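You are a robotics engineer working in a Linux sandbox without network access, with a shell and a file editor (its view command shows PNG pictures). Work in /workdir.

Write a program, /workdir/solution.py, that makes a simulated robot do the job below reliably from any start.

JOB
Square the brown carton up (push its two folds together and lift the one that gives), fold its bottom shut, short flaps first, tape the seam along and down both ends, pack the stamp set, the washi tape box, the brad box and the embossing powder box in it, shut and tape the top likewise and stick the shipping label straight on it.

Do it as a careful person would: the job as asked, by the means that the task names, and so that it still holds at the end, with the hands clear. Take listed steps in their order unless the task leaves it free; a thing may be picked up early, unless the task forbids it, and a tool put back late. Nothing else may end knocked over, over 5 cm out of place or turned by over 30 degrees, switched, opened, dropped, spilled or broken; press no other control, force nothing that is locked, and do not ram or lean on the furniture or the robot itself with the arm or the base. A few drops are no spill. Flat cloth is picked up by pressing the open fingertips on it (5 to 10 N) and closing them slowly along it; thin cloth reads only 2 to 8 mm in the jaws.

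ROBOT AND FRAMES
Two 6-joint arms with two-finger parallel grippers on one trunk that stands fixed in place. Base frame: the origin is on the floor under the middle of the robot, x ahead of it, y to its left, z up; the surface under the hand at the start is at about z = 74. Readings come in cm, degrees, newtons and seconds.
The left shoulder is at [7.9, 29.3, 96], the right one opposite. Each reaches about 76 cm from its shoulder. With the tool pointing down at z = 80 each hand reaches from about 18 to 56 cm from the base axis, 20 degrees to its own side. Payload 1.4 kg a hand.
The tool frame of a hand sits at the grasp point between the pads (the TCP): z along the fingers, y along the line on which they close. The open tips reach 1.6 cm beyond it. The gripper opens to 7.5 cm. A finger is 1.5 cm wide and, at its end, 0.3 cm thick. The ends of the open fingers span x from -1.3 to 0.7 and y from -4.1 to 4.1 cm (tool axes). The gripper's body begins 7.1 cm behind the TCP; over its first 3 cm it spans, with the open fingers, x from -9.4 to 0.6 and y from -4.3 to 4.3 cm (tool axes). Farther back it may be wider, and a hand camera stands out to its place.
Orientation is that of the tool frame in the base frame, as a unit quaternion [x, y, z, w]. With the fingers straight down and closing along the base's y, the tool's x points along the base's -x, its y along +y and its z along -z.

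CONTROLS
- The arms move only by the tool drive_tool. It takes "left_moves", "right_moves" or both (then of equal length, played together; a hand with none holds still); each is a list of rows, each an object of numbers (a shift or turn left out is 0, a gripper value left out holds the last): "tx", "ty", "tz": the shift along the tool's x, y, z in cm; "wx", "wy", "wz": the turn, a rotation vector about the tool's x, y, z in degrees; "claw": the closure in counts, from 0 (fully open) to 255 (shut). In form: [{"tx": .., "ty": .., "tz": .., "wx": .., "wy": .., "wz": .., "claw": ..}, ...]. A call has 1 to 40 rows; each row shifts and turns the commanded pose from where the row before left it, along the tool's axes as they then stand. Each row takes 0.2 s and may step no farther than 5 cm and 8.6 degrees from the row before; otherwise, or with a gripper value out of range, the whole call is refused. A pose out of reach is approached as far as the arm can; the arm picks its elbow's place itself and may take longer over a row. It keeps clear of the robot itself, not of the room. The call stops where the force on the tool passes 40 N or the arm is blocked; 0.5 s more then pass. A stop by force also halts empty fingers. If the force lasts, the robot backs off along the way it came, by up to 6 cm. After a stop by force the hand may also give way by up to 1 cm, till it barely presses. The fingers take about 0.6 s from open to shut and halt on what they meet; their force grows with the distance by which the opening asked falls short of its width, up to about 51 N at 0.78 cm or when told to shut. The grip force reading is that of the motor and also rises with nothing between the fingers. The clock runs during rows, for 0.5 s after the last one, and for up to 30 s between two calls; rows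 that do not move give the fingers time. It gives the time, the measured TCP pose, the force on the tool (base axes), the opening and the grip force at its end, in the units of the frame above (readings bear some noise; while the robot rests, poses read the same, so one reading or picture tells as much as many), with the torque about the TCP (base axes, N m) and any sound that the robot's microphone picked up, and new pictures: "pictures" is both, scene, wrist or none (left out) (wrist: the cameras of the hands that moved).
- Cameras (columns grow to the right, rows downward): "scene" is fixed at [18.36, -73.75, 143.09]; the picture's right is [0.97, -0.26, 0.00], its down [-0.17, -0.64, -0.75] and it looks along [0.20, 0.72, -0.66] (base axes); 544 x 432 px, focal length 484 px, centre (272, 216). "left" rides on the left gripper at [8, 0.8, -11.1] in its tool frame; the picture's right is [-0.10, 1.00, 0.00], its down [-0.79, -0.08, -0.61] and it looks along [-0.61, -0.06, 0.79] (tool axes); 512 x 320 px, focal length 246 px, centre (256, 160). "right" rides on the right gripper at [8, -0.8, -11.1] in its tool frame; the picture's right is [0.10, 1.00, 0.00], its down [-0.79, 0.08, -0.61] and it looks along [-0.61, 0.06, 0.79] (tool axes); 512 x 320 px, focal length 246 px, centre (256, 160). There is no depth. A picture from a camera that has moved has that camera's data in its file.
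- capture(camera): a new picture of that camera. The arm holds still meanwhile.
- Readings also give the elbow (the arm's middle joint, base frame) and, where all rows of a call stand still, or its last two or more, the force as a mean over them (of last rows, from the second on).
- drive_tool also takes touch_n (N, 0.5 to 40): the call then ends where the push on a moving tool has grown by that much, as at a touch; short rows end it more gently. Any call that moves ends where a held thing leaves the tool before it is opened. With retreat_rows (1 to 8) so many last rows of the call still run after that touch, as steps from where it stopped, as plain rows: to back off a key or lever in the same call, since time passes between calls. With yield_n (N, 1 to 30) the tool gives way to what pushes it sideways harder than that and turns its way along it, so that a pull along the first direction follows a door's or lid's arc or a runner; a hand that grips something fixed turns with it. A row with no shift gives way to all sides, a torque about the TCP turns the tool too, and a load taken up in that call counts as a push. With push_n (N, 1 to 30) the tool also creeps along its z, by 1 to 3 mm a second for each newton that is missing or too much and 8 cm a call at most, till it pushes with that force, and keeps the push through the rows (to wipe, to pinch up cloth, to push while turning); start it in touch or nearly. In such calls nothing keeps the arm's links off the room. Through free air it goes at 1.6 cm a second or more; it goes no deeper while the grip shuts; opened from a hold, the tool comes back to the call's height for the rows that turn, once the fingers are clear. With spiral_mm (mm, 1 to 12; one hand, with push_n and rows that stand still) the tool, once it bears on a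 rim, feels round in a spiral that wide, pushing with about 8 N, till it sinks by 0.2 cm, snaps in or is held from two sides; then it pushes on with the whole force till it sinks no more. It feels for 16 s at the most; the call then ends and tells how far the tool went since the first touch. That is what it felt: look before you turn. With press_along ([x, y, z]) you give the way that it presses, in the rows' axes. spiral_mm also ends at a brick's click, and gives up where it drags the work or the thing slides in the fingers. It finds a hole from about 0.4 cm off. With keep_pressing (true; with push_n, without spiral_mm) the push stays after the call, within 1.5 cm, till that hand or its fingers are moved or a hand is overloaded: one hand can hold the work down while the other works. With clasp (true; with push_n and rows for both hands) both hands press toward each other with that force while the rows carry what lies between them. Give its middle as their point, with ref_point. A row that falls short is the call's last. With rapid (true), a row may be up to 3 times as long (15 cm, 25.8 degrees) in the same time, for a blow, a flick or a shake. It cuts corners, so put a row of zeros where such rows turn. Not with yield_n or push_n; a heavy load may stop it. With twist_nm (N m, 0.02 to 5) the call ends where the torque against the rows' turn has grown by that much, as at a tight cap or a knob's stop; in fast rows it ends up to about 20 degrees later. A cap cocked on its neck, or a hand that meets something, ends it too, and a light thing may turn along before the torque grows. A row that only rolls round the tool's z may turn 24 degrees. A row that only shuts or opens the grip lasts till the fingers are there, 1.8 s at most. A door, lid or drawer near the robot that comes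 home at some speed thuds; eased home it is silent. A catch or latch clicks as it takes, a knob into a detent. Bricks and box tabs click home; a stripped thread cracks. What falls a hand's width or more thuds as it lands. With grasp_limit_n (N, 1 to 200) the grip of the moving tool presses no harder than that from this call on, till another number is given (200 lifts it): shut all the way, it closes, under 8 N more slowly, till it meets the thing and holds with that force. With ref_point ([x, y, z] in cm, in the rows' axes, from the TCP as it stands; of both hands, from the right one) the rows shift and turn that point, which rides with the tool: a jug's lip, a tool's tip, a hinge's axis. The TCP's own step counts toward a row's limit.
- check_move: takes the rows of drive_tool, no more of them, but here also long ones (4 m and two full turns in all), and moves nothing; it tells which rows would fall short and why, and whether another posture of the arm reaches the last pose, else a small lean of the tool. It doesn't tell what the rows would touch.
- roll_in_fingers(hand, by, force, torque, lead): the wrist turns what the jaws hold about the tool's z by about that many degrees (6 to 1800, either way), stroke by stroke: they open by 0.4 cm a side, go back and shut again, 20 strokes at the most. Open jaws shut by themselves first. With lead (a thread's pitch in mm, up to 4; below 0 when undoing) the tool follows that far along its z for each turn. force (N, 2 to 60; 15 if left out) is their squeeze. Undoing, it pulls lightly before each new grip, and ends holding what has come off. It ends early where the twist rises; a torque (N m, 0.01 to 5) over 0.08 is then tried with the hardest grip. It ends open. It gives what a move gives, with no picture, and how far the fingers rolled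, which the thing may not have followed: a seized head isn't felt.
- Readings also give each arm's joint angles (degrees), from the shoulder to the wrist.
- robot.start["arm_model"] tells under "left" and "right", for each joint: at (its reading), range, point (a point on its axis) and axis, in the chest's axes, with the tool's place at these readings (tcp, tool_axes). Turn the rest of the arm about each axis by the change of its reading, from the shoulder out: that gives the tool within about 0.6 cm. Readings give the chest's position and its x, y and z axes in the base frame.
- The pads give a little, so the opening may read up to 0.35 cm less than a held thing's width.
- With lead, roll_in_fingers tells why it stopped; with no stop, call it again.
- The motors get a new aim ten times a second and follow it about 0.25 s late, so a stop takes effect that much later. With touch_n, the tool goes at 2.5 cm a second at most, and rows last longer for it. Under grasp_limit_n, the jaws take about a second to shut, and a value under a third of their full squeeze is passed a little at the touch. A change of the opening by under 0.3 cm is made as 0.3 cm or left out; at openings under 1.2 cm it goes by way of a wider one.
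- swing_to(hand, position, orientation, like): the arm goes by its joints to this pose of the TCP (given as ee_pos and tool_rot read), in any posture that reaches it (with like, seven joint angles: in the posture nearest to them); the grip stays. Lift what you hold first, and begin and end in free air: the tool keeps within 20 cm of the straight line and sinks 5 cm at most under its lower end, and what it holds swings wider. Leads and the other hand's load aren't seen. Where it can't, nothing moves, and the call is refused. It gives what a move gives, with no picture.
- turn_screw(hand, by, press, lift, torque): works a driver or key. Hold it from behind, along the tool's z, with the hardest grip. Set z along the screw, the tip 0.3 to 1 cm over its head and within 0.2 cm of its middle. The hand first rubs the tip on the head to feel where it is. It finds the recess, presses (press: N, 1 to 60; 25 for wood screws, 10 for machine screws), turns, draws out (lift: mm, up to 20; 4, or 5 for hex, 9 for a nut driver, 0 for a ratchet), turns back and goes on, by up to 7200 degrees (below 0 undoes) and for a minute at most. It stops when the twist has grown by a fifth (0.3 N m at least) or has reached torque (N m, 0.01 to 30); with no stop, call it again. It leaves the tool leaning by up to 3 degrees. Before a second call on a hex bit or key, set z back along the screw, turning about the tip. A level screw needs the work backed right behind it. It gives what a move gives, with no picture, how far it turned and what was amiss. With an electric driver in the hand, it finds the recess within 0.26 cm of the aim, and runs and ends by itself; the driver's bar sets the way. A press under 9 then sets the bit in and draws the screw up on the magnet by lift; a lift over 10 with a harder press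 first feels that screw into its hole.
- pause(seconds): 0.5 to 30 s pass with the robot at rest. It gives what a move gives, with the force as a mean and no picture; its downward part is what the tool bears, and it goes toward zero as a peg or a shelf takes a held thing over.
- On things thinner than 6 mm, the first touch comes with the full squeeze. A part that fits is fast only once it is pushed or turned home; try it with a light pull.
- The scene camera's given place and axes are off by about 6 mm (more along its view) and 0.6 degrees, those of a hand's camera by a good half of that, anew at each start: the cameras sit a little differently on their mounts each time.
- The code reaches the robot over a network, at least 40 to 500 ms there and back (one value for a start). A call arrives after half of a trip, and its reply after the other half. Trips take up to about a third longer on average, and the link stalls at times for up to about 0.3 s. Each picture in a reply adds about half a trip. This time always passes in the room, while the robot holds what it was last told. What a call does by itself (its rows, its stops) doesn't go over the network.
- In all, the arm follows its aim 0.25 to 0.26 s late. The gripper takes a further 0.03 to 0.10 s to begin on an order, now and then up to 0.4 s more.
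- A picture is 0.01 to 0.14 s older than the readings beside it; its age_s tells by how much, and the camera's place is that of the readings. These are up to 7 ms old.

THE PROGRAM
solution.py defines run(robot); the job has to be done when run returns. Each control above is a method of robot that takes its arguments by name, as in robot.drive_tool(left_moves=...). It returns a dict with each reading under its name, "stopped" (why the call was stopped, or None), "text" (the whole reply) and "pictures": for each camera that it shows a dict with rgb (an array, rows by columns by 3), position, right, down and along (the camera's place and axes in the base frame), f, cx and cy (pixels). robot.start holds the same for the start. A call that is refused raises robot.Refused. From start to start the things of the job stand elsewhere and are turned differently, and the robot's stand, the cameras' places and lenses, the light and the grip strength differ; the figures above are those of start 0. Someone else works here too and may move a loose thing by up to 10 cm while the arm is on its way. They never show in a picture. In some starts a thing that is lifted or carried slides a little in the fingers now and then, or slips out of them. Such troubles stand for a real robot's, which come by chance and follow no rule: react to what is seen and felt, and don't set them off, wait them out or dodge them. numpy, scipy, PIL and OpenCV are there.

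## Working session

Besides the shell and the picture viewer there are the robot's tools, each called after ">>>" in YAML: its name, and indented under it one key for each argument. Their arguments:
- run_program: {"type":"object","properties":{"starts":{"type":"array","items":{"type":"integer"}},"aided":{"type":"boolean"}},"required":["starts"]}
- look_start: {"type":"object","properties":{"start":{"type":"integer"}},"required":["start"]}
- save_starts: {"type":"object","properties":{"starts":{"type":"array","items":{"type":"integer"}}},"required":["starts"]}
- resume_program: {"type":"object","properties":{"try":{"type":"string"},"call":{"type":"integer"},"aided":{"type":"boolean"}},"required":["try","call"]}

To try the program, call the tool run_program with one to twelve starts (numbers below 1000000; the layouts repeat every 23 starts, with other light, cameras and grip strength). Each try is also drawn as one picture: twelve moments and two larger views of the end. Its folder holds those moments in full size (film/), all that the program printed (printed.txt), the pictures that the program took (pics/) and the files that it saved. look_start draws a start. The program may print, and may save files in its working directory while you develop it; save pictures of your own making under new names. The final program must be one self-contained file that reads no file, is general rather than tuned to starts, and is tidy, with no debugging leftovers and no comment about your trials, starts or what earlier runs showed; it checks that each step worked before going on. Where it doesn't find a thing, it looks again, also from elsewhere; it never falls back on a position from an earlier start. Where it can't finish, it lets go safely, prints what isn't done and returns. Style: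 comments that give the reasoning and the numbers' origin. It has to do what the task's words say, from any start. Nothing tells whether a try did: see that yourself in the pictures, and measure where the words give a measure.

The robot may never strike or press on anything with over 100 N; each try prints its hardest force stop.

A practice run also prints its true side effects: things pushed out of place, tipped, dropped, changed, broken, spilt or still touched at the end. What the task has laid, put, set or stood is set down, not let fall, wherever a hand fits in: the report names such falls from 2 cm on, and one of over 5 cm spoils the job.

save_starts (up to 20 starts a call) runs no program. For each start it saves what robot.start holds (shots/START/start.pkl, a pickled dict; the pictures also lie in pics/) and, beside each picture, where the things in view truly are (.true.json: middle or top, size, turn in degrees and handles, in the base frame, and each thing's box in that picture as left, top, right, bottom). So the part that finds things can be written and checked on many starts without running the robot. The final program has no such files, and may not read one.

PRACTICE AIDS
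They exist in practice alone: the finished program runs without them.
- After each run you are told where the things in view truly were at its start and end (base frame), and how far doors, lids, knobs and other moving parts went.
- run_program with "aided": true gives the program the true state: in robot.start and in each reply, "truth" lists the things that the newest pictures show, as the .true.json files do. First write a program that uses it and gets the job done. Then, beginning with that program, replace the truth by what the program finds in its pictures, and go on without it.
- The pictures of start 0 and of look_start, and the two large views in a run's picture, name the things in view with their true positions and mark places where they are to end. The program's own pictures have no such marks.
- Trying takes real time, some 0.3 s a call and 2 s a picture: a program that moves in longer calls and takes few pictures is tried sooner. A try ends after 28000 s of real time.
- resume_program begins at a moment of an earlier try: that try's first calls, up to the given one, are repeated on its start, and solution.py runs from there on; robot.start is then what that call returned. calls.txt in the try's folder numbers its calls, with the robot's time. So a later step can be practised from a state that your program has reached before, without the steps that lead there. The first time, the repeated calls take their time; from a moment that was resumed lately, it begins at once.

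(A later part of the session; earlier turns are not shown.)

```bash
cd /workdir && cat src/a_kin.py src/b_arm.py
```

```text
import contextlib
import functools
import itertools
import math

import cv2
import numpy as np
from scipy.optimize import least_squares
from scipy.sparse.csgraph import dijkstra
from scipy.spatial.distance import cdist
from scipy.spatial.transform import Rotation

X, Y, Z = np.eye(3)
O = np.zeros(3)
SIDES = ("left", "right")
TABLE = 74.0


class Trouble(Exception):
    """A step did not work."""


class Stopped(Trouble):
    """The robot cut a move short."""


# ------------------------------------------------------------------ geometry


def V(*a):
    return np.array(a, float)


def norm(v):
    return float(np.linalg.norm(v))


def unit(v):
    return np.asarray(v, float) / np.linalg.norm(v)


def cos(deg):
    return np.cos(np.radians(deg))


def sin(deg):
    return np.sin(np.radians(deg))


def wrap(deg, period=360.0):
    return (deg + period / 2) % period - period / 2


def turn(v):
    """The matrix of a rotation vector in degrees."""
    return cv2.Rodrigues(np.radians(np.asarray(v, float)))[0]


def rotvec(R):
    return np.degrees(Rotation.from_matrix(R).as_rotvec())


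def Rx(deg):
    c, s = math.cos(math.radians(deg)), math.sin(math.radians(deg))
    return np.array([[1, 0, 0], [0, c, -s], [0, s, c]])


def Ry(deg):
    c, s = math.cos(math.radians(deg)), math.sin(math.radians(deg))
    return np.array([[c, 0, s], [0, 1, 0], [-s, 0, c]])


def Rz(deg):
    c, s = math.cos(math.radians(deg)), math.sin(math.radians(deg))
    return np.array([[c, -s, 0], [s, c, 0], [0, 0, 1]])


def heading(R):
    """The angle of the axes about the vertical, taken from their y."""
    return math.degrees(math.atan2(-R[0, 1], R[1, 1]))


def frame(z, x):
    """Axes with z as given and x as near to the given one as can be."""
    z = unit(z)
    x = unit(x - (x @ z) * z)
    return np.column_stack([x, np.cross(z, x), z])


CUBE = np.array(list(itertools.product((-0.5, 0.5), repeat=3)))


class Box:
    def __init__(self, centre, R, size):
        self.centre, self.R, self.size = np.asarray(centre, float), R, np.asarray(size, float)

    def corners(self):
        return self.centre + (CUBE * self.size) @ self.R.T

    def distance(self, points):
        """Signed distance of the points from the box."""
        d = np.abs((points - self.centre) @ self.R) - self.size / 2
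        return np.linalg.norm(np.maximum(d, 0), axis=-1) + np.minimum(d.max(-1), 0)


# ---------------------------------------------------------------- kinematics

# Link lengths and joint ranges are those of robot.start["arm_model"]; its third joint is fixed.
UPPER, FORE, FORE_UP, WRIST, HAND, TIP_OFF = 26.4, 24.5, 6.0, 7.4, 16.63, 4.4
Q_LOW, Q_HIGH = V(-148, -88, 2, -88, 2, -118), V(173, 118, 175, 88, 178, 118)
DOWN = np.diag([-1.0, 1.0, -1.0])  # fingers down, camera toward the robot


def shoulder(sign):
    return V(6, 30 * sign, 96)


def chain(sign, q):
    """A point on each joint's axis, the axes, and the tool pose; sign is +1 for the left arm."""
    R1 = Rz(-sign * q[0])
    p2 = shoulder(sign) + 2 * R1[:, 0]
    p3 = p2 + UPPER * (R1 @ Ry(q[1]))[:, 2]
    p4 = p3 + R1 @ Ry(q[1] + q[2] - 90) @ V(FORE, 0, FORE_UP)
    R4 = R1 @ Ry(q[1] + q[2] + q[3] - 180)
    p5 = p4 - WRIST * R4[:, 2]
    R5 = R4 @ Rx(sign * (q[4] - 90))
    R6 = R5 @ Rz(sign * q[5])
    points = np.array([shoulder(sign), p2, p3, p4, p5, p5])
    axes = np.array([-sign * Z, R1[:, 1], R1[:, 1], R1[:, 1], sign * R4[:, 0], sign * R5[:, 2]])
    return points, axes, p5 + R6 @ V(-TIP_OFF, 0, -HAND), R6 @ DOWN


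def forward(sign, q):
    return chain(sign, q)[2:]


def inverse(sign, p, R):
    """Joint angles (elbow up) for a tool pose, and how many cm the wrist could reach farther."""
    w = p - HAND * R[:, 2] - TIP_OFF * R[:, 0] - shoulder(sign)
    yaw = math.atan2(w[1], w[0])
    M = Rz(-math.degrees(yaw)) @ R @ DOWN
    side = math.asin(max(-1.0, min(1.0, -M[1, 2])))
    pitch = math.atan2(M[0, 2], M[2, 2])
    roll = math.atan2(M[1, 0], M[1, 1])
    r = math.hypot(w[0], w[1]) - 2 + WRIST * math.sin(pitch)
    h = w[2] + WRIST * math.cos(pitch)
    fore, d = math.hypot(FORE, FORE_UP), math.hypot(r, h)
    bend = math.acos(max(-1.0, min(1.0, (d * d - UPPER**2 - fore**2) / (2 * UPPER * fore))))
    q2 = math.atan2(r, h) - math.atan2(fore * math.sin(bend), UPPER + fore * math.cos(bend))
    q3 = bend + math.atan2(FORE_UP, FORE)
    q4 = (pitch - q2 - q3) % (2 * math.pi) - math.pi
    return np.degrees([-sign * yaw, q2, q3, q4, sign * side + math.pi / 2, sign * roll]), UPPER + fore - d


# ---------------------------------------------------------------------- arms

TIP = V(-0.3, 0, 1.6)  # the middle of the shut fingertips, in tool axes
STIFFNESS = V(80, 80, 80, 10, 10, 10)  # N m per radian: joint deflection against the force read
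FLEX = V(0, 0.08, 0.05, 0.75, 1, 1)  # degrees per N m that the readings miss: pictures against readings
FRICTION = V(0.22, 0.55, 0.5, 0.4, 0.5, 0.4)  # degrees by which each joint rests short of its aim
# The finger's outline as the hand cameras show it: z, the x of its slanted edge, its thickness.
FINGER = ((1.6, -1.3, 0.3), (0, -1.9, 0.5), (-1.5, -3.0, 0.9), (-3, -4.5, 1.5), (-4.3, -6.7, 2.1),
          (-5.3, -9.4, 2.3), (-6.7, -9.4, 2.3))


# The robot's own stand: its platform, its post and the two arm bases.
STAND = [Box((-4, 0, 80), np.eye(3), (40, 88, 12)), Box((-3, 0, 125), np.eye(3), (14, 14, 80)),
         Box((6, 30, 91), np.eye(3), (13, 12, 12)), Box((6, -30, 91), np.eye(3), (13, 12, 12))]


@functools.lru_cache(maxsize=None)
def hand_shape(width):
    """The hand as balls (x, y, z, radius) in tool axes: fingers, rail, motor, camera."""
    balls = []
    for z, back, thick in FINGER:
        for x in np.linspace(0.6, back, 2 + int(-back / 1.6)):
            balls += [(x, s * (width / 2 + y), z, 0) for s in (1, -1) for y in (0, thick)]
    balls += [(x, y, -8, 0.9) for x in (-8.5, -6.5, -4.4, -2.3, -0.3) for y in (-3.4, -1.2, 1.2, 3.4)]
    balls += [(-TIP_OFF, 0, z, 3.1) for z in (-10.5, -13, -15.5, -18)]
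    balls += [(x, 0, -11.7, 0.9) for x in (0.5, 2.5, 4.5, 6.5)] + [(8.8, 0, -11.9, 2.2)]
    return np.array(balls)


TIP_BALLS = 28  # the first so many of them are the last 3 cm of the fingers


def clearance(balls, boxes):
    if not len(boxes):
        return 99.0
    R, centre, size = (np.array([getattr(box, k) for box in boxes]) for k in ("R", "centre", "size"))
    d = np.abs((balls[:, :3] - centre[:, None]) @ R) - size[:, None] / 2
    outside = np.maximum(d, 0)
    deepest = np.maximum(np.maximum(d[..., 0], d[..., 1]), d[..., 2])
    return (np.sqrt(np.einsum("ijk,ijk->ij", outside, outside)) + np.minimum(deepest, 0) - balls[:, 3]).min()


def separation(a, b):
    return (cdist(a[:, :3], b[:, :3]) - a[:, 3:] - b[:, 3]).min()


class Aim:
    """What a hand is to do: bring its point `at` to p, with axes R, and exert `push` there."""

    def __init__(self, p, R, at=TIP, push=O):
        self.p, self.R, self.at, self.push = np.asarray(p, float), R, at, push

    def pose(self):
        return self.p - self.R @ self.at, self.R

    def moved(self, shift=O, push=O):
        return Aim(self.p + shift, self.R, self.at, push)

    def toward(self, other, share):
        p = self.p + self.R @ (other.at - self.at)
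        R = self.R @ turn(share * rotvec(self.R.T @ other.R))
        return Aim(p + share * (other.p - p), R, other.at, self.push + share * (other.push - self.push))


class Arm:
    """One arm: its calibration, its readings, and the command that it holds."""

    def __init__(self, side, reading):
        self.side, self.sign = side, 1 if side == "left" else -1
        self.error = np.zeros(18)  # joint zeros, base turn and shift, camera turn and shift
        self.load = None  # (weight, centre of mass in tool axes) of what it carries
        self.cargo = np.zeros((0, 4))  # the same thing as balls in tool axes
        self.aim = Aim(O, DOWN)
        self.read(reading)
        self.rest()

    def read(self, reading):
        self.reading = np.array(reading[self.side + "_joint angles"])[[0, 1, 3, 4, 5, 6]]
        self.width = reading[self.side + "_grip_width"]
        self.q = self.reading + FLEX * sum(self.torques(self.reading, self.aim))

    def rest(self):
        """Take the present place as the command, as the robot does after a stop."""
        self.sent, self.lead = self.reading.copy(), np.zeros(6)
        self.aim = Aim(*self.pose(), at=O)

    def torques(self, q, aim):
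        """The joint torques from the arm's own weight, and from the load and the aim's push."""
        points, axes, p, R = chain(self.sign, q + self.error[:6])

        def torque(place, force):
            return np.cross(axes, (place - points) / 100) @ force

        links = torque((points[2] + 2.5 * points[3]) / 3.5, -14 * Z) * (np.arange(6) < 3)
        outside = torque(p + R @ aim.at, -aim.push)
        if self.load:
            outside += torque(p + R @ self.load[1], -self.load[0] * Z)
        return links + torque(p + R @ V(-3.5, 0, -12), -8 * Z), outside

    def command(self, q, aim):
        """The motors bear the arm's own weight, but yield to anything more."""
        own, outside = self.torques(q, aim)
        return q - FLEX * (own + outside) - np.degrees(outside / STIFFNESS)

    def to_world(self, p, R=None, error=None):
        error = self.error if error is None else error
        B, s = turn(error[6:9]), shoulder(self.sign)
        p = s + (p - s) @ B.T + error[9:12]
        return p if R is None else (p, B @ R)

    def pose(self, q=None, error=None):
        """Where the tool truly is at these joint readings."""
        error = self.error if error is None else error
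        return self.to_world(*forward(self.sign, (self.q if q is None else q) + error[:6]), error)

    def point(self):
        """Where the aim's point has got to."""
        p, R = self.pose()
        return p + R @ self.aim.at

    def joints(self, aim):
        """The joint angles at which the tool is at the aim, and how many cm of reach are left."""
        B, s = turn(self.error[6:9]), shoulder(self.sign)
        p, R = aim.pose()
        q, spare = inverse(self.sign, s + B.T @ (p - s - self.error[9:12]), B.T @ R)
        return q - self.error[:6], spare

    def margin(self, aim):
        """Degrees left to the nearest joint limit; a cm of reach counts as 8 of them."""
        q, spare = self.joints(aim)
        both = np.array([q, self.command(q, aim) if self.load or aim.push.any() else q])
        return min((both - Q_LOW).min(), (Q_HIGH - both).min(), 8 * (spare - 0.4), 2 * (both[:, 2].min() - 25))

    def push(self):
        """The force that the aim's point exerts, from how far the joints are held off their command."""
        points, axes, p, R = chain(self.sign, self.q + self.error[:6])
        torque = np.radians(self.sent - self.lead - self.reading) * STIFFNESS + self.torques(self.q, self.aim.moved())[1]
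        weight = 1 / (FRICTION * STIFFNESS)
        J = np.cross(axes, (p + R @ self.aim.at - points) / 100)
        return np.linalg.lstsq(J * weight[:, None], torque * weight, rcond=None)[0]

    def balls(self, q=None, width=None, true=True, cargo=None):
        """The hand, its cargo and the links as balls, where they truly are or where they are read."""
        q = (self.q if q is None else q) + true * self.error[:6]
        points, axes, p, R = chain(self.sign, q)
        hand = np.vstack([hand_shape(round(self.width if width is None else width, 1)),
                          self.cargo if cargo is None else cargo])
        share = np.linspace(0, 1, 7)[:, None]
        links = np.vstack([points[1] + share[3:] * (points[2] - points[1]), points[2] + share * (points[3] - points[2]),
                           (points[3] + points[4]) / 2, points[4] + np.outer((5, 7.5), self.sign * axes[4])])
        centres = np.vstack([p + hand[:, :3] @ R.T, links])
        return np.c_[self.to_world(centres) if true else centres, np.r_[hand[:, 3], np.full(len(links), 3.7)]]


class Body:
    """Both arms, moved through drive_tool."""

    ROW = (4.0, 7.2)  # cm and degrees a row in free air, inside drive_tool's limits

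    def __init__(self, robot):
        self.robot, self.heard = robot, []
        self.left, self.right = self.arms = [Arm(side, robot.start) for side in SIDES]

    def other(self, arm):
        return self.right if arm is self.left else self.left

    def read(self, reply):
        for arm in self.arms:
            arm.read(reply)
        for line in reply["text"].splitlines():
            if line.startswith("heard:"):
                self.heard += [sound.strip() for sound in line[len("heard:"):].split(",")]

    def pause(self, seconds):
        self.read(self.robot.pause(seconds=seconds))

    def send(self, commands, claws=None, **options):
        """Play lists of joint commands, leading each joint by its friction."""
        poses = {}
        for arm, qs in commands.items():
            poses[arm] = [forward(arm.sign, arm.sent)]
            for q in np.clip(qs, Q_LOW + 1, Q_HIGH - 1):
                arm.lead = np.clip(arm.lead + q - (arm.sent - arm.lead), -FRICTION, FRICTION)
                arm.sent = q + arm.lead
                poses[arm].append(forward(arm.sign, arm.sent))
        self.play(poses, claws, **options)

    def play(self, poses, claws=None, **options):
        rows = {arm: [] for arm in poses}
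        for k in range(1, len(next(iter(poses.values())))):
            steps = {arm: (P[k - 1][1].T @ (P[k][0] - P[k - 1][0]), rotvec(P[k - 1][1].T @ P[k][1]))
                     for arm, P in poses.items()}
            n = max(math.ceil(max(norm(t) / 4.95, norm(w) / 8.55, 0.5)) for t, w in steps.values())
            for arm, (t, w) in steps.items():
                for i in range(n):
                    step = [*turn(-w * i / n) @ t / n, *w / n]
                    rows[arm].append(dict(zip(("tx", "ty", "tz", "wx", "wy", "wz"), map(float, step))))
        for arm, width in (claws or {}).items():
            rows[arm][0]["claw"] = round(255 * (1 - min(max(width, 0), 7.5) / 7.5))
        for k in range(0, len(next(iter(rows.values()))), 40):
            reply = self.robot.drive_tool(**{a.side + "_moves": r[k:k + 40] for a, r in rows.items()}, **options)
            self.read(reply)
            if reply["stopped"] or "short by" in reply["text"]:
                for arm in rows:
                    arm.rest()
                raise Stopped(reply["stopped"] or "a pose is out of reach")

    def move(self, paths, step=2.0, swing=6.0, claws=None, **options):
        """Straight from aim to aim, at so many cm and degrees a row; paths maps arms to aims."""
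        paths = {arm: p if isinstance(p, list) else [p] for arm, p in paths.items()}
        commands = {arm: [] for arm in paths}
        for k in range(len(next(iter(paths.values())))):
            n = 1
            for arm, path in paths.items():
                a, b = arm.aim.toward(path[k], 0), path[k]
                n = max(n, norm(b.p - a.p) / step, norm(rotvec(a.R.T @ b.R)) / swing, norm(b.push - a.push) / 1.5)
            n = math.ceil(n)
            for arm, path in paths.items():
                aims = [arm.aim.toward(path[k], (i + 1) / n) for i in range(n)]
                commands[arm] += [arm.command(arm.joints(a)[0], a) for a in aims]
                arm.aim = path[k]
        self.send(commands, claws, **options)

    def room(self, qs, boxes, widths=None):
        """The least gap between the arms in qs, at those readings, and the boxes, the stand and each other.

        The robot guards itself by its readings, while real contact goes by the true places: both count.
        """
        shapes = [{arm: arm.balls(qs.get(arm), (widths or {}).get(arm), true) for arm in self.arms}
                  for true in (True, False)]
        return min(*(separation(*both.values()) for both in shapes),
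                   *(clearance(shapes[0][arm], boxes) for arm in qs),
                   *(clearance(both[arm], STAND) for both in shapes for arm in qs))

    def way(self, start, goal, boxes, widths):
        """Joint waypoints for the arms in goal, round the boxes: a road map, checked as it is used."""
        arms, rng = list(goal), np.random.default_rng(0)
        levers = np.tile(V(45, 45, 40, 28, 22, 16), len(arms)) * np.pi / 180  # cm a degree, at the most

        def split(q):
            return dict(zip(arms, q.reshape(-1, 6)))

        def room(q):
            return self.room(split(q), boxes, widths)

        def free(a, b):
            n = math.ceil(norm((b - a) * levers) / 2.5) + 1
            return all(room(a + (b - a) * k) > need for k in rng.permutation(np.arange(1, n)) / n)

        nodes = [np.concatenate([qs[arm] for arm in arms]) for qs in (start, goal)]
        need = min(2.5, room(nodes[0]) - 0.4, room(nodes[1]) - 0.4)
        if free(*nodes):
            return [goal]
        if len(arms) > 1:
            return None
        checked = {}
        for spread in (10, 18, 28, 40):
            for _ in range(60):
                q = nodes[0] + (nodes[1] - nodes[0]) * np.clip(rng.uniform(-0.4, 1.4), 0, 1)
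                q = np.clip(q + spread * rng.normal(size=6), Q_LOW + 12, Q_HIGH - 12)
                if q[2] > 35 and abs(q[0]) < 95 and room(q) > 3:
                    nodes.append(q)
            cost = cdist(nodes * levers, nodes * levers) + 8
            for (i, j), ok in checked.items():
                cost[i, j] = cost[j, i] = cost[i, j] * ok
            for _ in range(80):
                before = dijkstra(cost, indices=1, return_predecessors=True)[1]
                route = [0]
                while route[-1] >= 0 and route[-1] != 1:
                    route.append(before[route[-1]])
                if route[-1] < 0:
                    break
                for i, j in zip(route, route[1:]):
                    if (i, j) not in checked:
                        checked[i, j] = free(nodes[i], nodes[j])
                    if not checked[i, j]:
                        cost[i, j] = cost[j, i] = 0
                        break
                else:
                    return [split(nodes[i]) for i in route[1:]]
        return None

    def travel(self, aims, boxes, claws=None, pace=1.0):
        """Through free air to the aims: both arms at once where the way is straight, else in turn."""
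        start = {arm: arm.q for arm in aims}
        goal = {arm: np.clip(arm.joints(aim)[0], Q_LOW + 1, Q_HIGH - 1) for arm, aim in aims.items()}
        widths = {arm: max(arm.width, width) for arm, width in (claws or {}).items()}
        waypoints = self.way(start, goal, boxes, widths)
        if waypoints is None:
            if len(aims) == 1:
                raise Trouble("no free way for the %s arm" % next(iter(aims)).side)
            for arm in sorted(aims, key=lambda a: -self.room({a: goal[a]}, [])):
                self.travel({arm: aims[arm]}, boxes, {a: w for a, w in (claws or {}).items() if a is arm}, pace)
            return
        commands = {arm: [] for arm in aims}
        for a, b in zip([start] + waypoints, waypoints):
            n = 0
            for arm in aims:
                P = [forward(arm.sign, a[arm] + (b[arm] - a[arm]) * k / 12) for k in range(13)]
                n = max(n, *(max(norm(p - o) / self.ROW[0], norm(rotvec(Q.T @ R)) / self.ROW[1])
                             for (o, Q), (p, R) in zip(P, P[1:])))
            n = math.ceil(12 * n / pace + 0.01)
            for arm in aims:  # one row of rest at each waypoint keeps the arm from cutting the corner
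                commands[arm] += [arm.command(a[arm] + (b[arm] - a[arm]) * min(1, (k + 1) / n), aims[arm])
                                  for k in range(n + 1)]
        for arm, aim in aims.items():
            arm.aim = aim
        self.send(commands, claws)

    def grip(self, claws, **options):
        self.play({arm: [forward(arm.sign, arm.sent)] * 2 for arm in claws}, claws, **options)

    def settle(self, *arms, within=0.2):
        """Work off what friction has left between the aims and the readings, in free air."""
        for _ in range(3):
            poses = {}
            for arm in arms:
                if norm(arm.point() - arm.aim.p) > within:
                    q = arm.joints(arm.aim)[0]
                    miss, before = q - arm.q, forward(arm.sign, arm.sent)
                    back = (miss * arm.lead < 0) & (np.abs(miss) > 0.2)
                    arm.lead = np.clip(np.where(back, np.sign(miss) * FRICTION, arm.lead + miss), -2.5, 2.5)
                    arm.sent = arm.command(q, arm.aim) + arm.lead
                    poses[arm] = [before, forward(arm.sign, arm.sent)]
            if not poses:
                return
            self.play(poses)
```

```bash
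cd /workdir && cat src/c_things.py src/d_see.py
```

```text
# -------------------------------------------------------------------- things

# Sizes in cm of the four boxes, in the order in which they are packed.
GOODS = {"stamp set": (7.8, 4.8, 3.0), "washi tape box": (7.2, 4.6, 3.8), "brad box": (6.4, 4.2, 2.4),
         "embossing powder box": (6.8, 4.4, 3.4)}
# The tape gun's frame: x from the handle to the roller, y to the blade's side, z along the roll's axle.
ROLL, ROLLER, GUN_HEIGHT = V(3.8, 0.9, 0), V(14.15, -5.05, 0), 2.9
LABEL_HEIGHT = 7.5
# The carton between its creases: width, length, height; its flaps' reach and the card's thickness.
WIDTH, LENGTH, HEIGHT, FLAP, CARD = 14.0, 20.0, 9.6, 7.1, 0.35


def ring(centre, radius):
    angles = np.arange(0, 360, 15)
    return centre + radius * np.c_[cos(angles), sin(angles), 0 * angles]


class Thing:
    """A rigid thing: its pose, the convex one-coloured parts it is seen by, and the boxes it fills."""

    def __init__(self, name, height, parts, solids):
        self.name, self.height, self.parts, self.solids = name, height, parts, solids
        self.p = self.R = None

    def on_table(self, x):
        return V(x[0], x[1], TABLE + self.height), Rz(x[2])

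    def place(self):
        return V(*self.p[:2], heading(self.R))

    def boxes(self):
        return [Box(self.p + self.R @ V(*centre), self.R, size) for centre, size in self.solids]


def make_things():
    things = [Thing(name, size[2] / 2, [(name, CUBE * size)], [(O, size)]) for name, size in GOODS.items()]
    handle = V(-8.65, -1.85, -0.1) + CUBE * (12.7, 2.05, 3.35)
    things.append(Thing("tape gun", GUN_HEIGHT, [("red", ring(ROLL + 2.65 * Z, 3.75)), ("red", handle)],
                        [((-8.7, -1.8, 0), (13, 2.3, 3.6)), (ROLL, (9.8, 9.8, 5.6)), ((12, -3, 0), (6.5, 6, 5.6))]))
    things.append(Thing("label", LABEL_HEIGHT, [("white", CUBE * (11.4, 7.6, 0))],
                        [(O, (11.4, 7.6, 0.2)), ((2.6, 0, -3.8), (11.8, 12, 7.5))]))
    return {thing.name: thing for thing in things}


def cut_up(start, side):
    """A straight edge as pieces of about 2 cm."""
    cuts = start + np.linspace(0.03, 0.97, round(norm(side) / 2) + 1)[:, None] * side
    return list(zip(cuts, cuts[1:]))


class Carton:
    """The carton's frame: x across, y along, z to the end in hand, from the middle of its four walls.

    Walls and flaps count +x, +y, -x, -y; flaps[0] are those at +z. Flap angles count inward from
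    the wall's plane, and `shear` is the angle between the walls: 90 when it is square.
    """

    def __init__(self, p, R, shear=90.0):
        self.p, self.R, self.shear, self.flaps = p, R, shear, np.zeros((2, 4))

    def panels(self):
        """The walls, then the flaps, in the card's middle: each a corner and its two sides."""
        across = WIDTH / 2 * V(sin(self.shear), -cos(self.shear), 0)
        corners = [i * across + j * LENGTH / 2 * Y for i, j in ((1, -1), (1, 1), (-1, 1), (-1, -1), (1, -1))]
        walls, flaps = [], [[], []]
        for k, (a, b) in enumerate(zip(corners, corners[1:])):
            along = unit(b - a)
            out = np.cross(along, Z)
            walls.append([a + out * CARD / 2 - HEIGHT / 2 * Z, b - a, HEIGHT * Z])
            slot = 0.35 * along
            for end, up in enumerate((Z, -Z)):
                c, s = cos(self.flaps[end, k]), sin(self.flaps[end, k])
                hinge = a + slot + (HEIGHT / 2 - 0.4 * (k % 2)) * up
                flaps[end].append([hinge + (c * out + s * up) * CARD / 2, b - a - 2 * slot, FLAP * (c * up - s * out)])
        panels = np.array(walls + flaps[0] + flaps[1]) @ self.R.T
        panels[:, 0] += self.p
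        return panels

    def corners(self):
        a, u, v = self.panels().transpose(1, 0, 2)
        return np.vstack([a, a + u, a + v, a + u + v])

    def moved(self, spot, R):
        """A copy with other axes that rests on the table at the spot."""
        other = Carton(V(*spot[:2], 0), R, self.shear)
        other.flaps = self.flaps.copy()
        other.p[2] = TABLE + CARD / 2 - other.corners()[:, 2].min()
        return other

    def placed(self, spot, yaw):
        return self.moved(spot, Rz(yaw - heading(self.R)) @ self.R)

    def folded(self, first, *angles):
        """A copy with the upper long flaps (first = 0) or short flaps (1) at these angles."""
        other = self.moved(self.p, self.R)
        other.flaps[0, first::2] = angles
        return other

    def sheared(self, shear):
        """A copy that lies on the same wall, opened to another angle."""
        shift = WIDTH / 2 * (cos(self.shear) - cos(shear)) * self.R[:, 1]
        return Carton(O, self.R, shear).moved(self.p + shift, self.R)

    def balls(self):
        return np.insert(self.edges()[0][:, 0], 3, CARD / 2, axis=1)

    def boxes(self):
        return [Box(a + (u + v) / 2, frame(np.cross(u, v), u), (norm(u), norm(v), CARD)) for a, u, v in self.panels()]

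    def edges(self):
        """The panels' edges cut into pieces of about 2 cm, and the panel that each belongs to."""
        pieces, owners = [], []
        for k, (a, u, v) in enumerate(self.panels()):
            shut = k >= 4 and self.flaps.flat[k - 4] > 89 and k % 2 == 0  # then the tape hides its edge
            for start, side in [(a, v)] if k < 4 else [(a, v), (a + u, v), (a, u), (a + v, u)][:4 - shut]:
                pieces += cut_up(start, side)
                owners += [k] * (len(pieces) - len(owners))
        return np.array(pieces), np.array(owners)

    def hides(self, eye, points, owners):
        """Which of the points a panel other than their own hides from the eye."""
        hidden = np.zeros(len(points), bool)
        for k, (a, u, v) in enumerate(self.panels()):
            normal = unit(np.cross(u, v))
            share = ((a - points) @ normal) / ((eye - points) @ normal + 1e-9)
            hits = points + share[:, None] * (eye - points) - a - (u + v) / 2
            inside = (np.abs(hits @ unit(u)) < norm(u) / 2 - 0.25) & (np.abs(hits @ unit(v)) < norm(v) / 2 - 0.25)
            hidden |= inside & (share > 0.002) & (share < 1) & (owners != k)
        return hidden


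# -------------------------------------------------------------------- seeing

# Each colour is a polygon of (log red/green, log blue/green), which shadows hardly change.
COLOURS = {
    "stamp set": ((0.56, -0.68), (0.8, -0.72), (1.15, -1.2), (1.3, -3), (0.8, -3), (0.71, -1.4), (0.63, -1)),
    "washi tape box": ((0.15, 0.04), (0.8, -0.03), (0.9, 0.9), (0.15, 0.9)),
    "brad box": ((-0.6, -0.55), (0.04, -0.55), (0, -0.8), (0.12, -1.4), (0.2, -3), (-0.6, -3)),
    "embossing powder box": ((0.06, -0.72), (0.23, -0.72), (0.35, -1), (0.5, -1.5), (0.6, -3), (0.22, -3), (0.14, -1.4)),
    "red": ((0.66, -0.05), (2.5, -0.05), (2.5, -0.9), (1, -0.85), (0.66, -0.5)),
    "tape": ((0.42, -0.85), (0.58, -0.8), (0.7, -1.4), (0.75, -2), (0.55, -2), (0.48, -1.3)),
    "white": ((-0.2, 0.1), (0.12, 0.1), (0.19, -0.3), (-0.2, -0.3)),
}
SPOKES = ring(O, 1)[:, :2]
BEARINGS = 16  # directions in which edges are told apart


@functools.lru_cache(maxsize=None)
def colour_table():
    table = np.zeros((256, 256), np.uint8)
    for k, polygon in enumerate(COLOURS.values()):
        cv2.fillPoly(table, [np.round(40 * np.array(polygon) + 128).astype(np.int32)], k + 1)
    return table


def find_ridges(rgb):
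    """For each bearing, the crests of the brightness and colour steps that run that way (0 to 255)."""
    log = np.log(rgb.astype(np.float32) + 20)
    channels = [log.mean(2), 0.7 * (log[..., 0] - log[..., 2])]
    y, x = np.mgrid[-8:9, -8:9]
    angles, steps, ridges = np.arange(BEARINGS) * 180 / BEARINGS, [], []
    for angle in angles:
        t, n = x * cos(angle) + y * sin(angle), y * cos(angle) - x * sin(angle)
        kernel = n * np.exp(-t * t / 28 - n * n / 1.8)
        steps.append(cv2.magnitude(*(cv2.filter2D(c, -1, kernel / (kernel * n).sum()) for c in channels)))
    strongest = np.max(steps, axis=0)
    for angle, step in zip(angles, steps):
        def beside(image, by):
            return [cv2.warpAffine(image, np.array([[1, 0, -k * sin(angle)], [0, 1, k * cos(angle)]]), step.shape[::-1])
                    for k in (by, -by)]

        # Wood grain has more of the same on both sides; an edge of the card is plain on one side at least.
        grain = np.minimum(*beside(cv2.GaussianBlur(step, (0, 0), 2.2), 7))
        crest = (step >= np.maximum(*beside(step, 1))) & (step > 0.7 * strongest)
        strength = np.maximum(step - 1.6 * grain - 0.002, 0)
        ridges.append((255 * crest * np.tanh(strength / 0.018)).astype(np.uint8))
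    return ridges


class View:
    """One picture, with the way from the calibration to its camera's pose."""

    def __init__(self, picture, owner, arms):
        self.owner, self.rgb, self.f = owner, np.asarray(picture["rgb"]), picture["f"]
        self.middle, self.size = V(picture["cx"], picture["cy"]) - 0.5, V(*self.rgb.shape[1::-1])
        u, _, v = np.linalg.svd(np.column_stack([picture[k] for k in ("right", "down", "along")]))
        self.mount = V(*picture["position"]), u @ v
        self.arms = {arm: (arm.q.copy(), arm.width, arm.cargo) for arm in arms}
        if owner in self.arms:
            p, R = forward(owner.sign, owner.reading)
            self.mount = R.T @ (self.mount[0] - p), R.T @ self.mount[1]
        log = np.log(cv2.GaussianBlur(self.rgb.astype(np.float32), (0, 0), 0.7) + 4)
        chroma = np.clip(40 * (log[..., [0, 2]] - log[..., [1]]) + 128.5, 0, 255).astype(np.uint8)
        self.colours = colour_table()[chroma[..., 1], chroma[..., 0]]
        light = log.max(2)
        self.colours[light < np.where(self.colours == len(COLOURS), np.log(130), np.log(22))] = 0
        self._blobs, self._ridges = {}, {}
        self.update()

    def pose(self, error):
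        """The camera's true pose for these errors; their last six are its own turn and shift."""
        p, R = self.mount[0] + error[-3:], turn(error[-6:-3]) @ self.mount[1]
        if self.owner in self.arms:
            o, Q = self.owner.pose(self.arms[self.owner][0], error)
            return o + Q @ p, Q @ R
        return p, R

    def update(self):
        """Take over the present calibration, and mask the picture's rim and the robot."""
        self.eye = self.pose(self.owner.error)
        mask = np.ones(self.rgb.shape[:2], np.uint8)
        mask[2:-2, 2:-2] = 0
        for arm, (q, width, cargo) in self.arms.items():
            p, R = arm.pose(q)
            slack = 0.15 if arm is self.owner else 0.9
            for side, pair in itertools.product((1, -1), zip(FINGER, FINGER[1:])):
                self.cover(mask, p + V(*[(x, side * (width / 2 + y), z) for z, back, thick in pair
                                         for x in (0.7 + slack, back - slack) for y in (-slack, thick + slack)]) @ R.T)
            balls = arm.balls(q, width, cargo=cargo[:0])
            balls = balls[(balls[:, 3] > 0) & (self.depth(balls[:, :3]) > balls[:, 3] + 3)]
            for ball, centre in zip(balls, self.project(balls[:, :3])):
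                radius = (1.25 * ball[3] + slack) * self.f / self.depth(ball[:3])
                cv2.circle(mask, tuple(centre.astype(int).tolist()), int(radius), 1, -1)
        if self.owner not in self.arms:
            for box in [Box((-4, 0, 84), np.eye(3), (40, 88, 4)), Box((7, -30, 98), np.eye(3), (11, 10, 26))]:
                self.cover(mask, box.corners())
        self.hidden = cv2.dilate(mask, np.ones((5, 5)))

    def cover(self, mask, points):
        if self.depth(points).min() > 1:
            cv2.fillConvexPoly(mask, cv2.convexHull(self.project(points).astype(np.int32)), 1)

    def depth(self, points):
        return (points - self.eye[0]) @ self.eye[1][:, 2]

    def project(self, points, eye=None):
        p, R = eye or self.eye
        d = (points - p) @ R
        return d[..., :2] / np.maximum(d[..., 2:], 1) * self.f + self.middle

    def on_plane(self, pixels, z):
        rays = np.insert((pixels - self.middle) / self.f, 2, 1, axis=-1) @ self.eye[1].T
        return self.eye[0] + rays * (z - self.eye[0][2]) / np.minimum(rays[..., 2:], -0.05)

    def index(self, pixels):
        u, v = np.moveaxis(np.clip(pixels + 0.5, 0, self.size - 1).astype(int), -1, 0)
        return v, u

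    def sees(self, pixels):
        return self.hidden[self.index(pixels)] == 0

    def shows(self, colour, points):
        """Which of the points are in view and of that colour."""
        pixels = self.project(points)
        return self.sees(pixels) & (self.colours[self.index(pixels)] == list(COLOURS).index(colour) + 1)

    def blobs(self, colour):
        """The convex outlines of the patches of a colour."""
        if colour not in self._blobs:
            mask = (self.colours == list(COLOURS).index(colour) + 1).astype(np.uint8)
            for operation in (cv2.MORPH_CLOSE, cv2.MORPH_OPEN):
                mask = cv2.morphologyEx(mask, operation, np.ones((3, 3)))
            contours = cv2.findContours(mask, cv2.RETR_EXTERNAL, cv2.CHAIN_APPROX_SIMPLE)[0]
            hulls = [(cv2.convexHull(c)[:, 0].astype(float), cv2.contourArea(c)) for c in contours]
            self._blobs[colour] = [hull for hull, filled in hulls if filled > max(25, 0.5 * area(hull))]
        return self._blobs[colour]

    def sight(self, colour, points, within):
        """The patch that best matches these points of a thing, no more than so many cm off."""
        if self.depth(points).min() < 4:
            return None
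        pixels = self.project(points)
        expected, reach = area(pixels), within * self.f / self.depth(points).mean()
        found = []
        for blob in self.blobs(colour):
            tips = blob[np.argmax(blob @ SPOKES.T, axis=0)]
            valid, ratio = self.sees(tips), area(blob) / expected
            off = ((tips - pixels[np.argmax(pixels @ SPOKES.T, axis=0)]) * SPOKES).sum(1)[valid]
            if valid.sum() >= 8 and (0.55 if valid.all() else 0.25) < ratio < 1.7 and np.abs(off).max() < reach:
                found.append((np.abs(off).mean(), (tips * SPOKES).sum(1), valid))
        return Sight(self, colour, *min(found, key=lambda f: f[0])[1:]) if found else None

    def ridges(self, blur):
        """For each bearing, how near a sharp straight edge is: 1 on it, 0 from `blur` pixels off."""
        if blur in self._ridges:
            return self._ridges[blur]
        maps = []
        for ridge in find_ridges(self.rgb) if blur == 1 else self.ridges(1):
            for k in range(blur - 1):
                wider = cv2.dilate(ridge, cv2.getStructuringElement((cv2.MORPH_CROSS, cv2.MORPH_RECT)[k % 2], (3, 3)))
                ridge = cv2.max(ridge, cv2.subtract(wider, 255 // blur))
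            maps.append(ridge)
        return self._ridges.setdefault(blur, np.array(maps))

    def along(self, maps, pieces):
        """How well each piece lies on an edge, from -0.2 to 0.8; 0 where it is not in view."""
        a, b = np.moveaxis(self.project(pieces), -2, 0)
        d = b - a
        bearing = np.round(np.arctan2(d[..., 1], d[..., 0]) * BEARINGS / np.pi).astype(int) % BEARINGS
        v, u = self.index((a + b) / 2)
        seen = (self.hidden[v, u] == 0) & (np.abs(d).max(-1) > 2)
        return (maps[bearing, v, u] / 255 - 0.2) * seen, seen


def area(pixels):
    return cv2.contourArea(cv2.convexHull(pixels.astype(np.float32))) + 1


class Sight:
    """How far a patch reaches along each of the spokes, and along which of them it is not cut off."""

    def __init__(self, view, colour, reach, valid):
        self.view, self.colour, self.reach, self.valid = view, colour, reach, valid

    def misfit(self, points, eye=None):
        """In pixels, large ones damped. Blur shrinks a patch by about one all round, so its size is left out."""
        off = ((self.view.project(points, eye) @ SPOKES.T).max(0) - self.reach)[self.valid] - 1
        return np.arcsinh(off - np.clip(off.mean(), -1, 1) * self.valid.all())


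def sights_of(thing, views, within, pose=None):
    p, R = pose or (thing.p, thing.R)
    found = [(view.sight(colour, p + points @ R.T, within), points) for view in views for colour, points in thing.parts]
    return [(sight, points) for sight, points in found if sight]


def fit_pose(sights, pose, x, spread):
    """The parameters of pose(x) that explain the sights; `spread` is how far each may stray."""
    def misfits(y):
        p, R = pose(y)
        return np.concatenate([s.misfit(p + points @ R.T) for s, points in sights] + [2 * (y - x) / spread])

    return least_squares(misfits, x, ftol=1e-4).x


def agreement(sights, p, R):
    """About the number of sights that this pose explains."""
    return sum(np.exp(-(s.misfit(p + points @ R.T) / 1.7)**4).sum() for s, points in sights) / len(SPOKES)


def locate(thing, views, plausible):
    """Try the thing under each patch of its colour, turned every way; gives the best place and its agreement."""
    colour, points = thing.parts[0]
    part, found, tried = points.mean(0), [(0.0, None)], []
    for view in views:
        for blob in view.blobs(colour):
            spot = view.on_plane((blob.min(0) + blob.max(0)) / 2, TABLE + thing.height + part[2])
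            if not plausible(spot) or any(norm(spot - other) < 1 for other in tried):
                continue
            tried.append(spot)
            for yaw in range(-90, 90, 45) if len(thing.parts) == 1 else range(-180, 180, 20):
                x = V(*(spot - Rz(yaw) @ part)[:2], yaw)
                for within in (5, 2):
                    sights = sights_of(thing, views, within, thing.on_table(x))
                    if len({id(points) for _, points in sights}) < len(thing.parts):
                        break
                    x = fit_pose(sights, thing.on_table, x, V(5, 5, 60))
                else:
                    found.append((agreement(sights, *thing.on_table(x)), x))
    return max(found, key=lambda f: f[0])


def match_edges(views, pieces, pivot, reach, swing):
    """Slide and turn wire pieces (a set for each view) over the table until they lie on edges.

    A coarse grid first, then ever finer ones round the best places. Gives x, y, turn and the share found.
    """
    step = 0.9
    places = np.array(list(itertools.product(*(np.arange(-n, n + 1) for n in
                                               np.ceil([reach / step, reach / step, swing / step / 4])))))
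    places = places * step
    while True:
        scores, counts = np.zeros(len(places)), np.zeros(len(places))
        for view, ends in zip(views, pieces):
            maps = view.ridges(int(np.clip(2.4 + 1.1 * step * view.f / max(view.depth(pivot), 15), 3, 14)))
            for angle in np.unique(places[:, 2]):
                some = places[:, 2] == angle
                shifts = pivot + np.insert(places[some, :2], 2, 0, axis=1)
                score, seen = view.along(maps, (ends - pivot) @ Rz(4 * angle).T + shifts[:, None, None])
                scores[some] += score.sum(1)
                counts[some] += seen.sum(1)
        best = np.argsort(-scores)[:int(12 + 80 * step)]
        if step < 0.15:
            weights = np.exp((scores[best] - scores[best[0]]) / 1.5)
            weights *= np.abs(places[best] - places[best[0]]).max(1) < 0.4
            x, y, angle = weights @ places[best] / weights.sum()
            return V(x, y, 0), 4 * angle, scores[best[0]], counts[best[0]]
        step /= 2
        around = step * np.array(list(itertools.product((-1, 0, 1), repeat=3)))
        places = np.unique(np.round(places[best, None] + around, 4).reshape(-1, 3), axis=0)


def carton_pieces(carton, views, panels=range(12)):
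    pieces, owners = carton.edges()
    return [pieces[np.isin(owners, panels) & ~carton.hides(view.eye[0], pieces.mean(1), owners)] for view in views]


def match_carton(carton, views, reach, swing):
    """The carton moved to where the pictures show it, its score, and the score per piece in view."""
    for reach, swing in ((reach, swing), (0.9, 3))[:1 + (reach > 2)]:
        shift, angle, score, count = match_edges(views, carton_pieces(carton, views), carton.p, reach, swing)
        carton = carton.moved(carton.p + shift, Rz(angle) @ carton.R)
    return carton, score, score / max(count, 40)


def flap_angle(carton, views, k):
    """The angle at which flap k of the upper end lies best on the pictures' edges; unseen, it stays as it is."""
    trial, before, scores = carton.moved(carton.p, carton.R), carton.flaps[0, k], []
    angles = np.arange(-45, 109 if k % 2 else 70, 3)
    for trial.flaps[0, k] in angles:
        scores.append(sum(view.along(view.ridges(4), pieces)[0].sum()
                          for view, pieces in zip(views, carton_pieces(trial, views, [4 + k]))))
    return angles[np.argmax(np.convolve(np.pad(scores, 1, "edge"), (1, 2, 1), "valid") - np.abs(angles - before) / 8)]
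```

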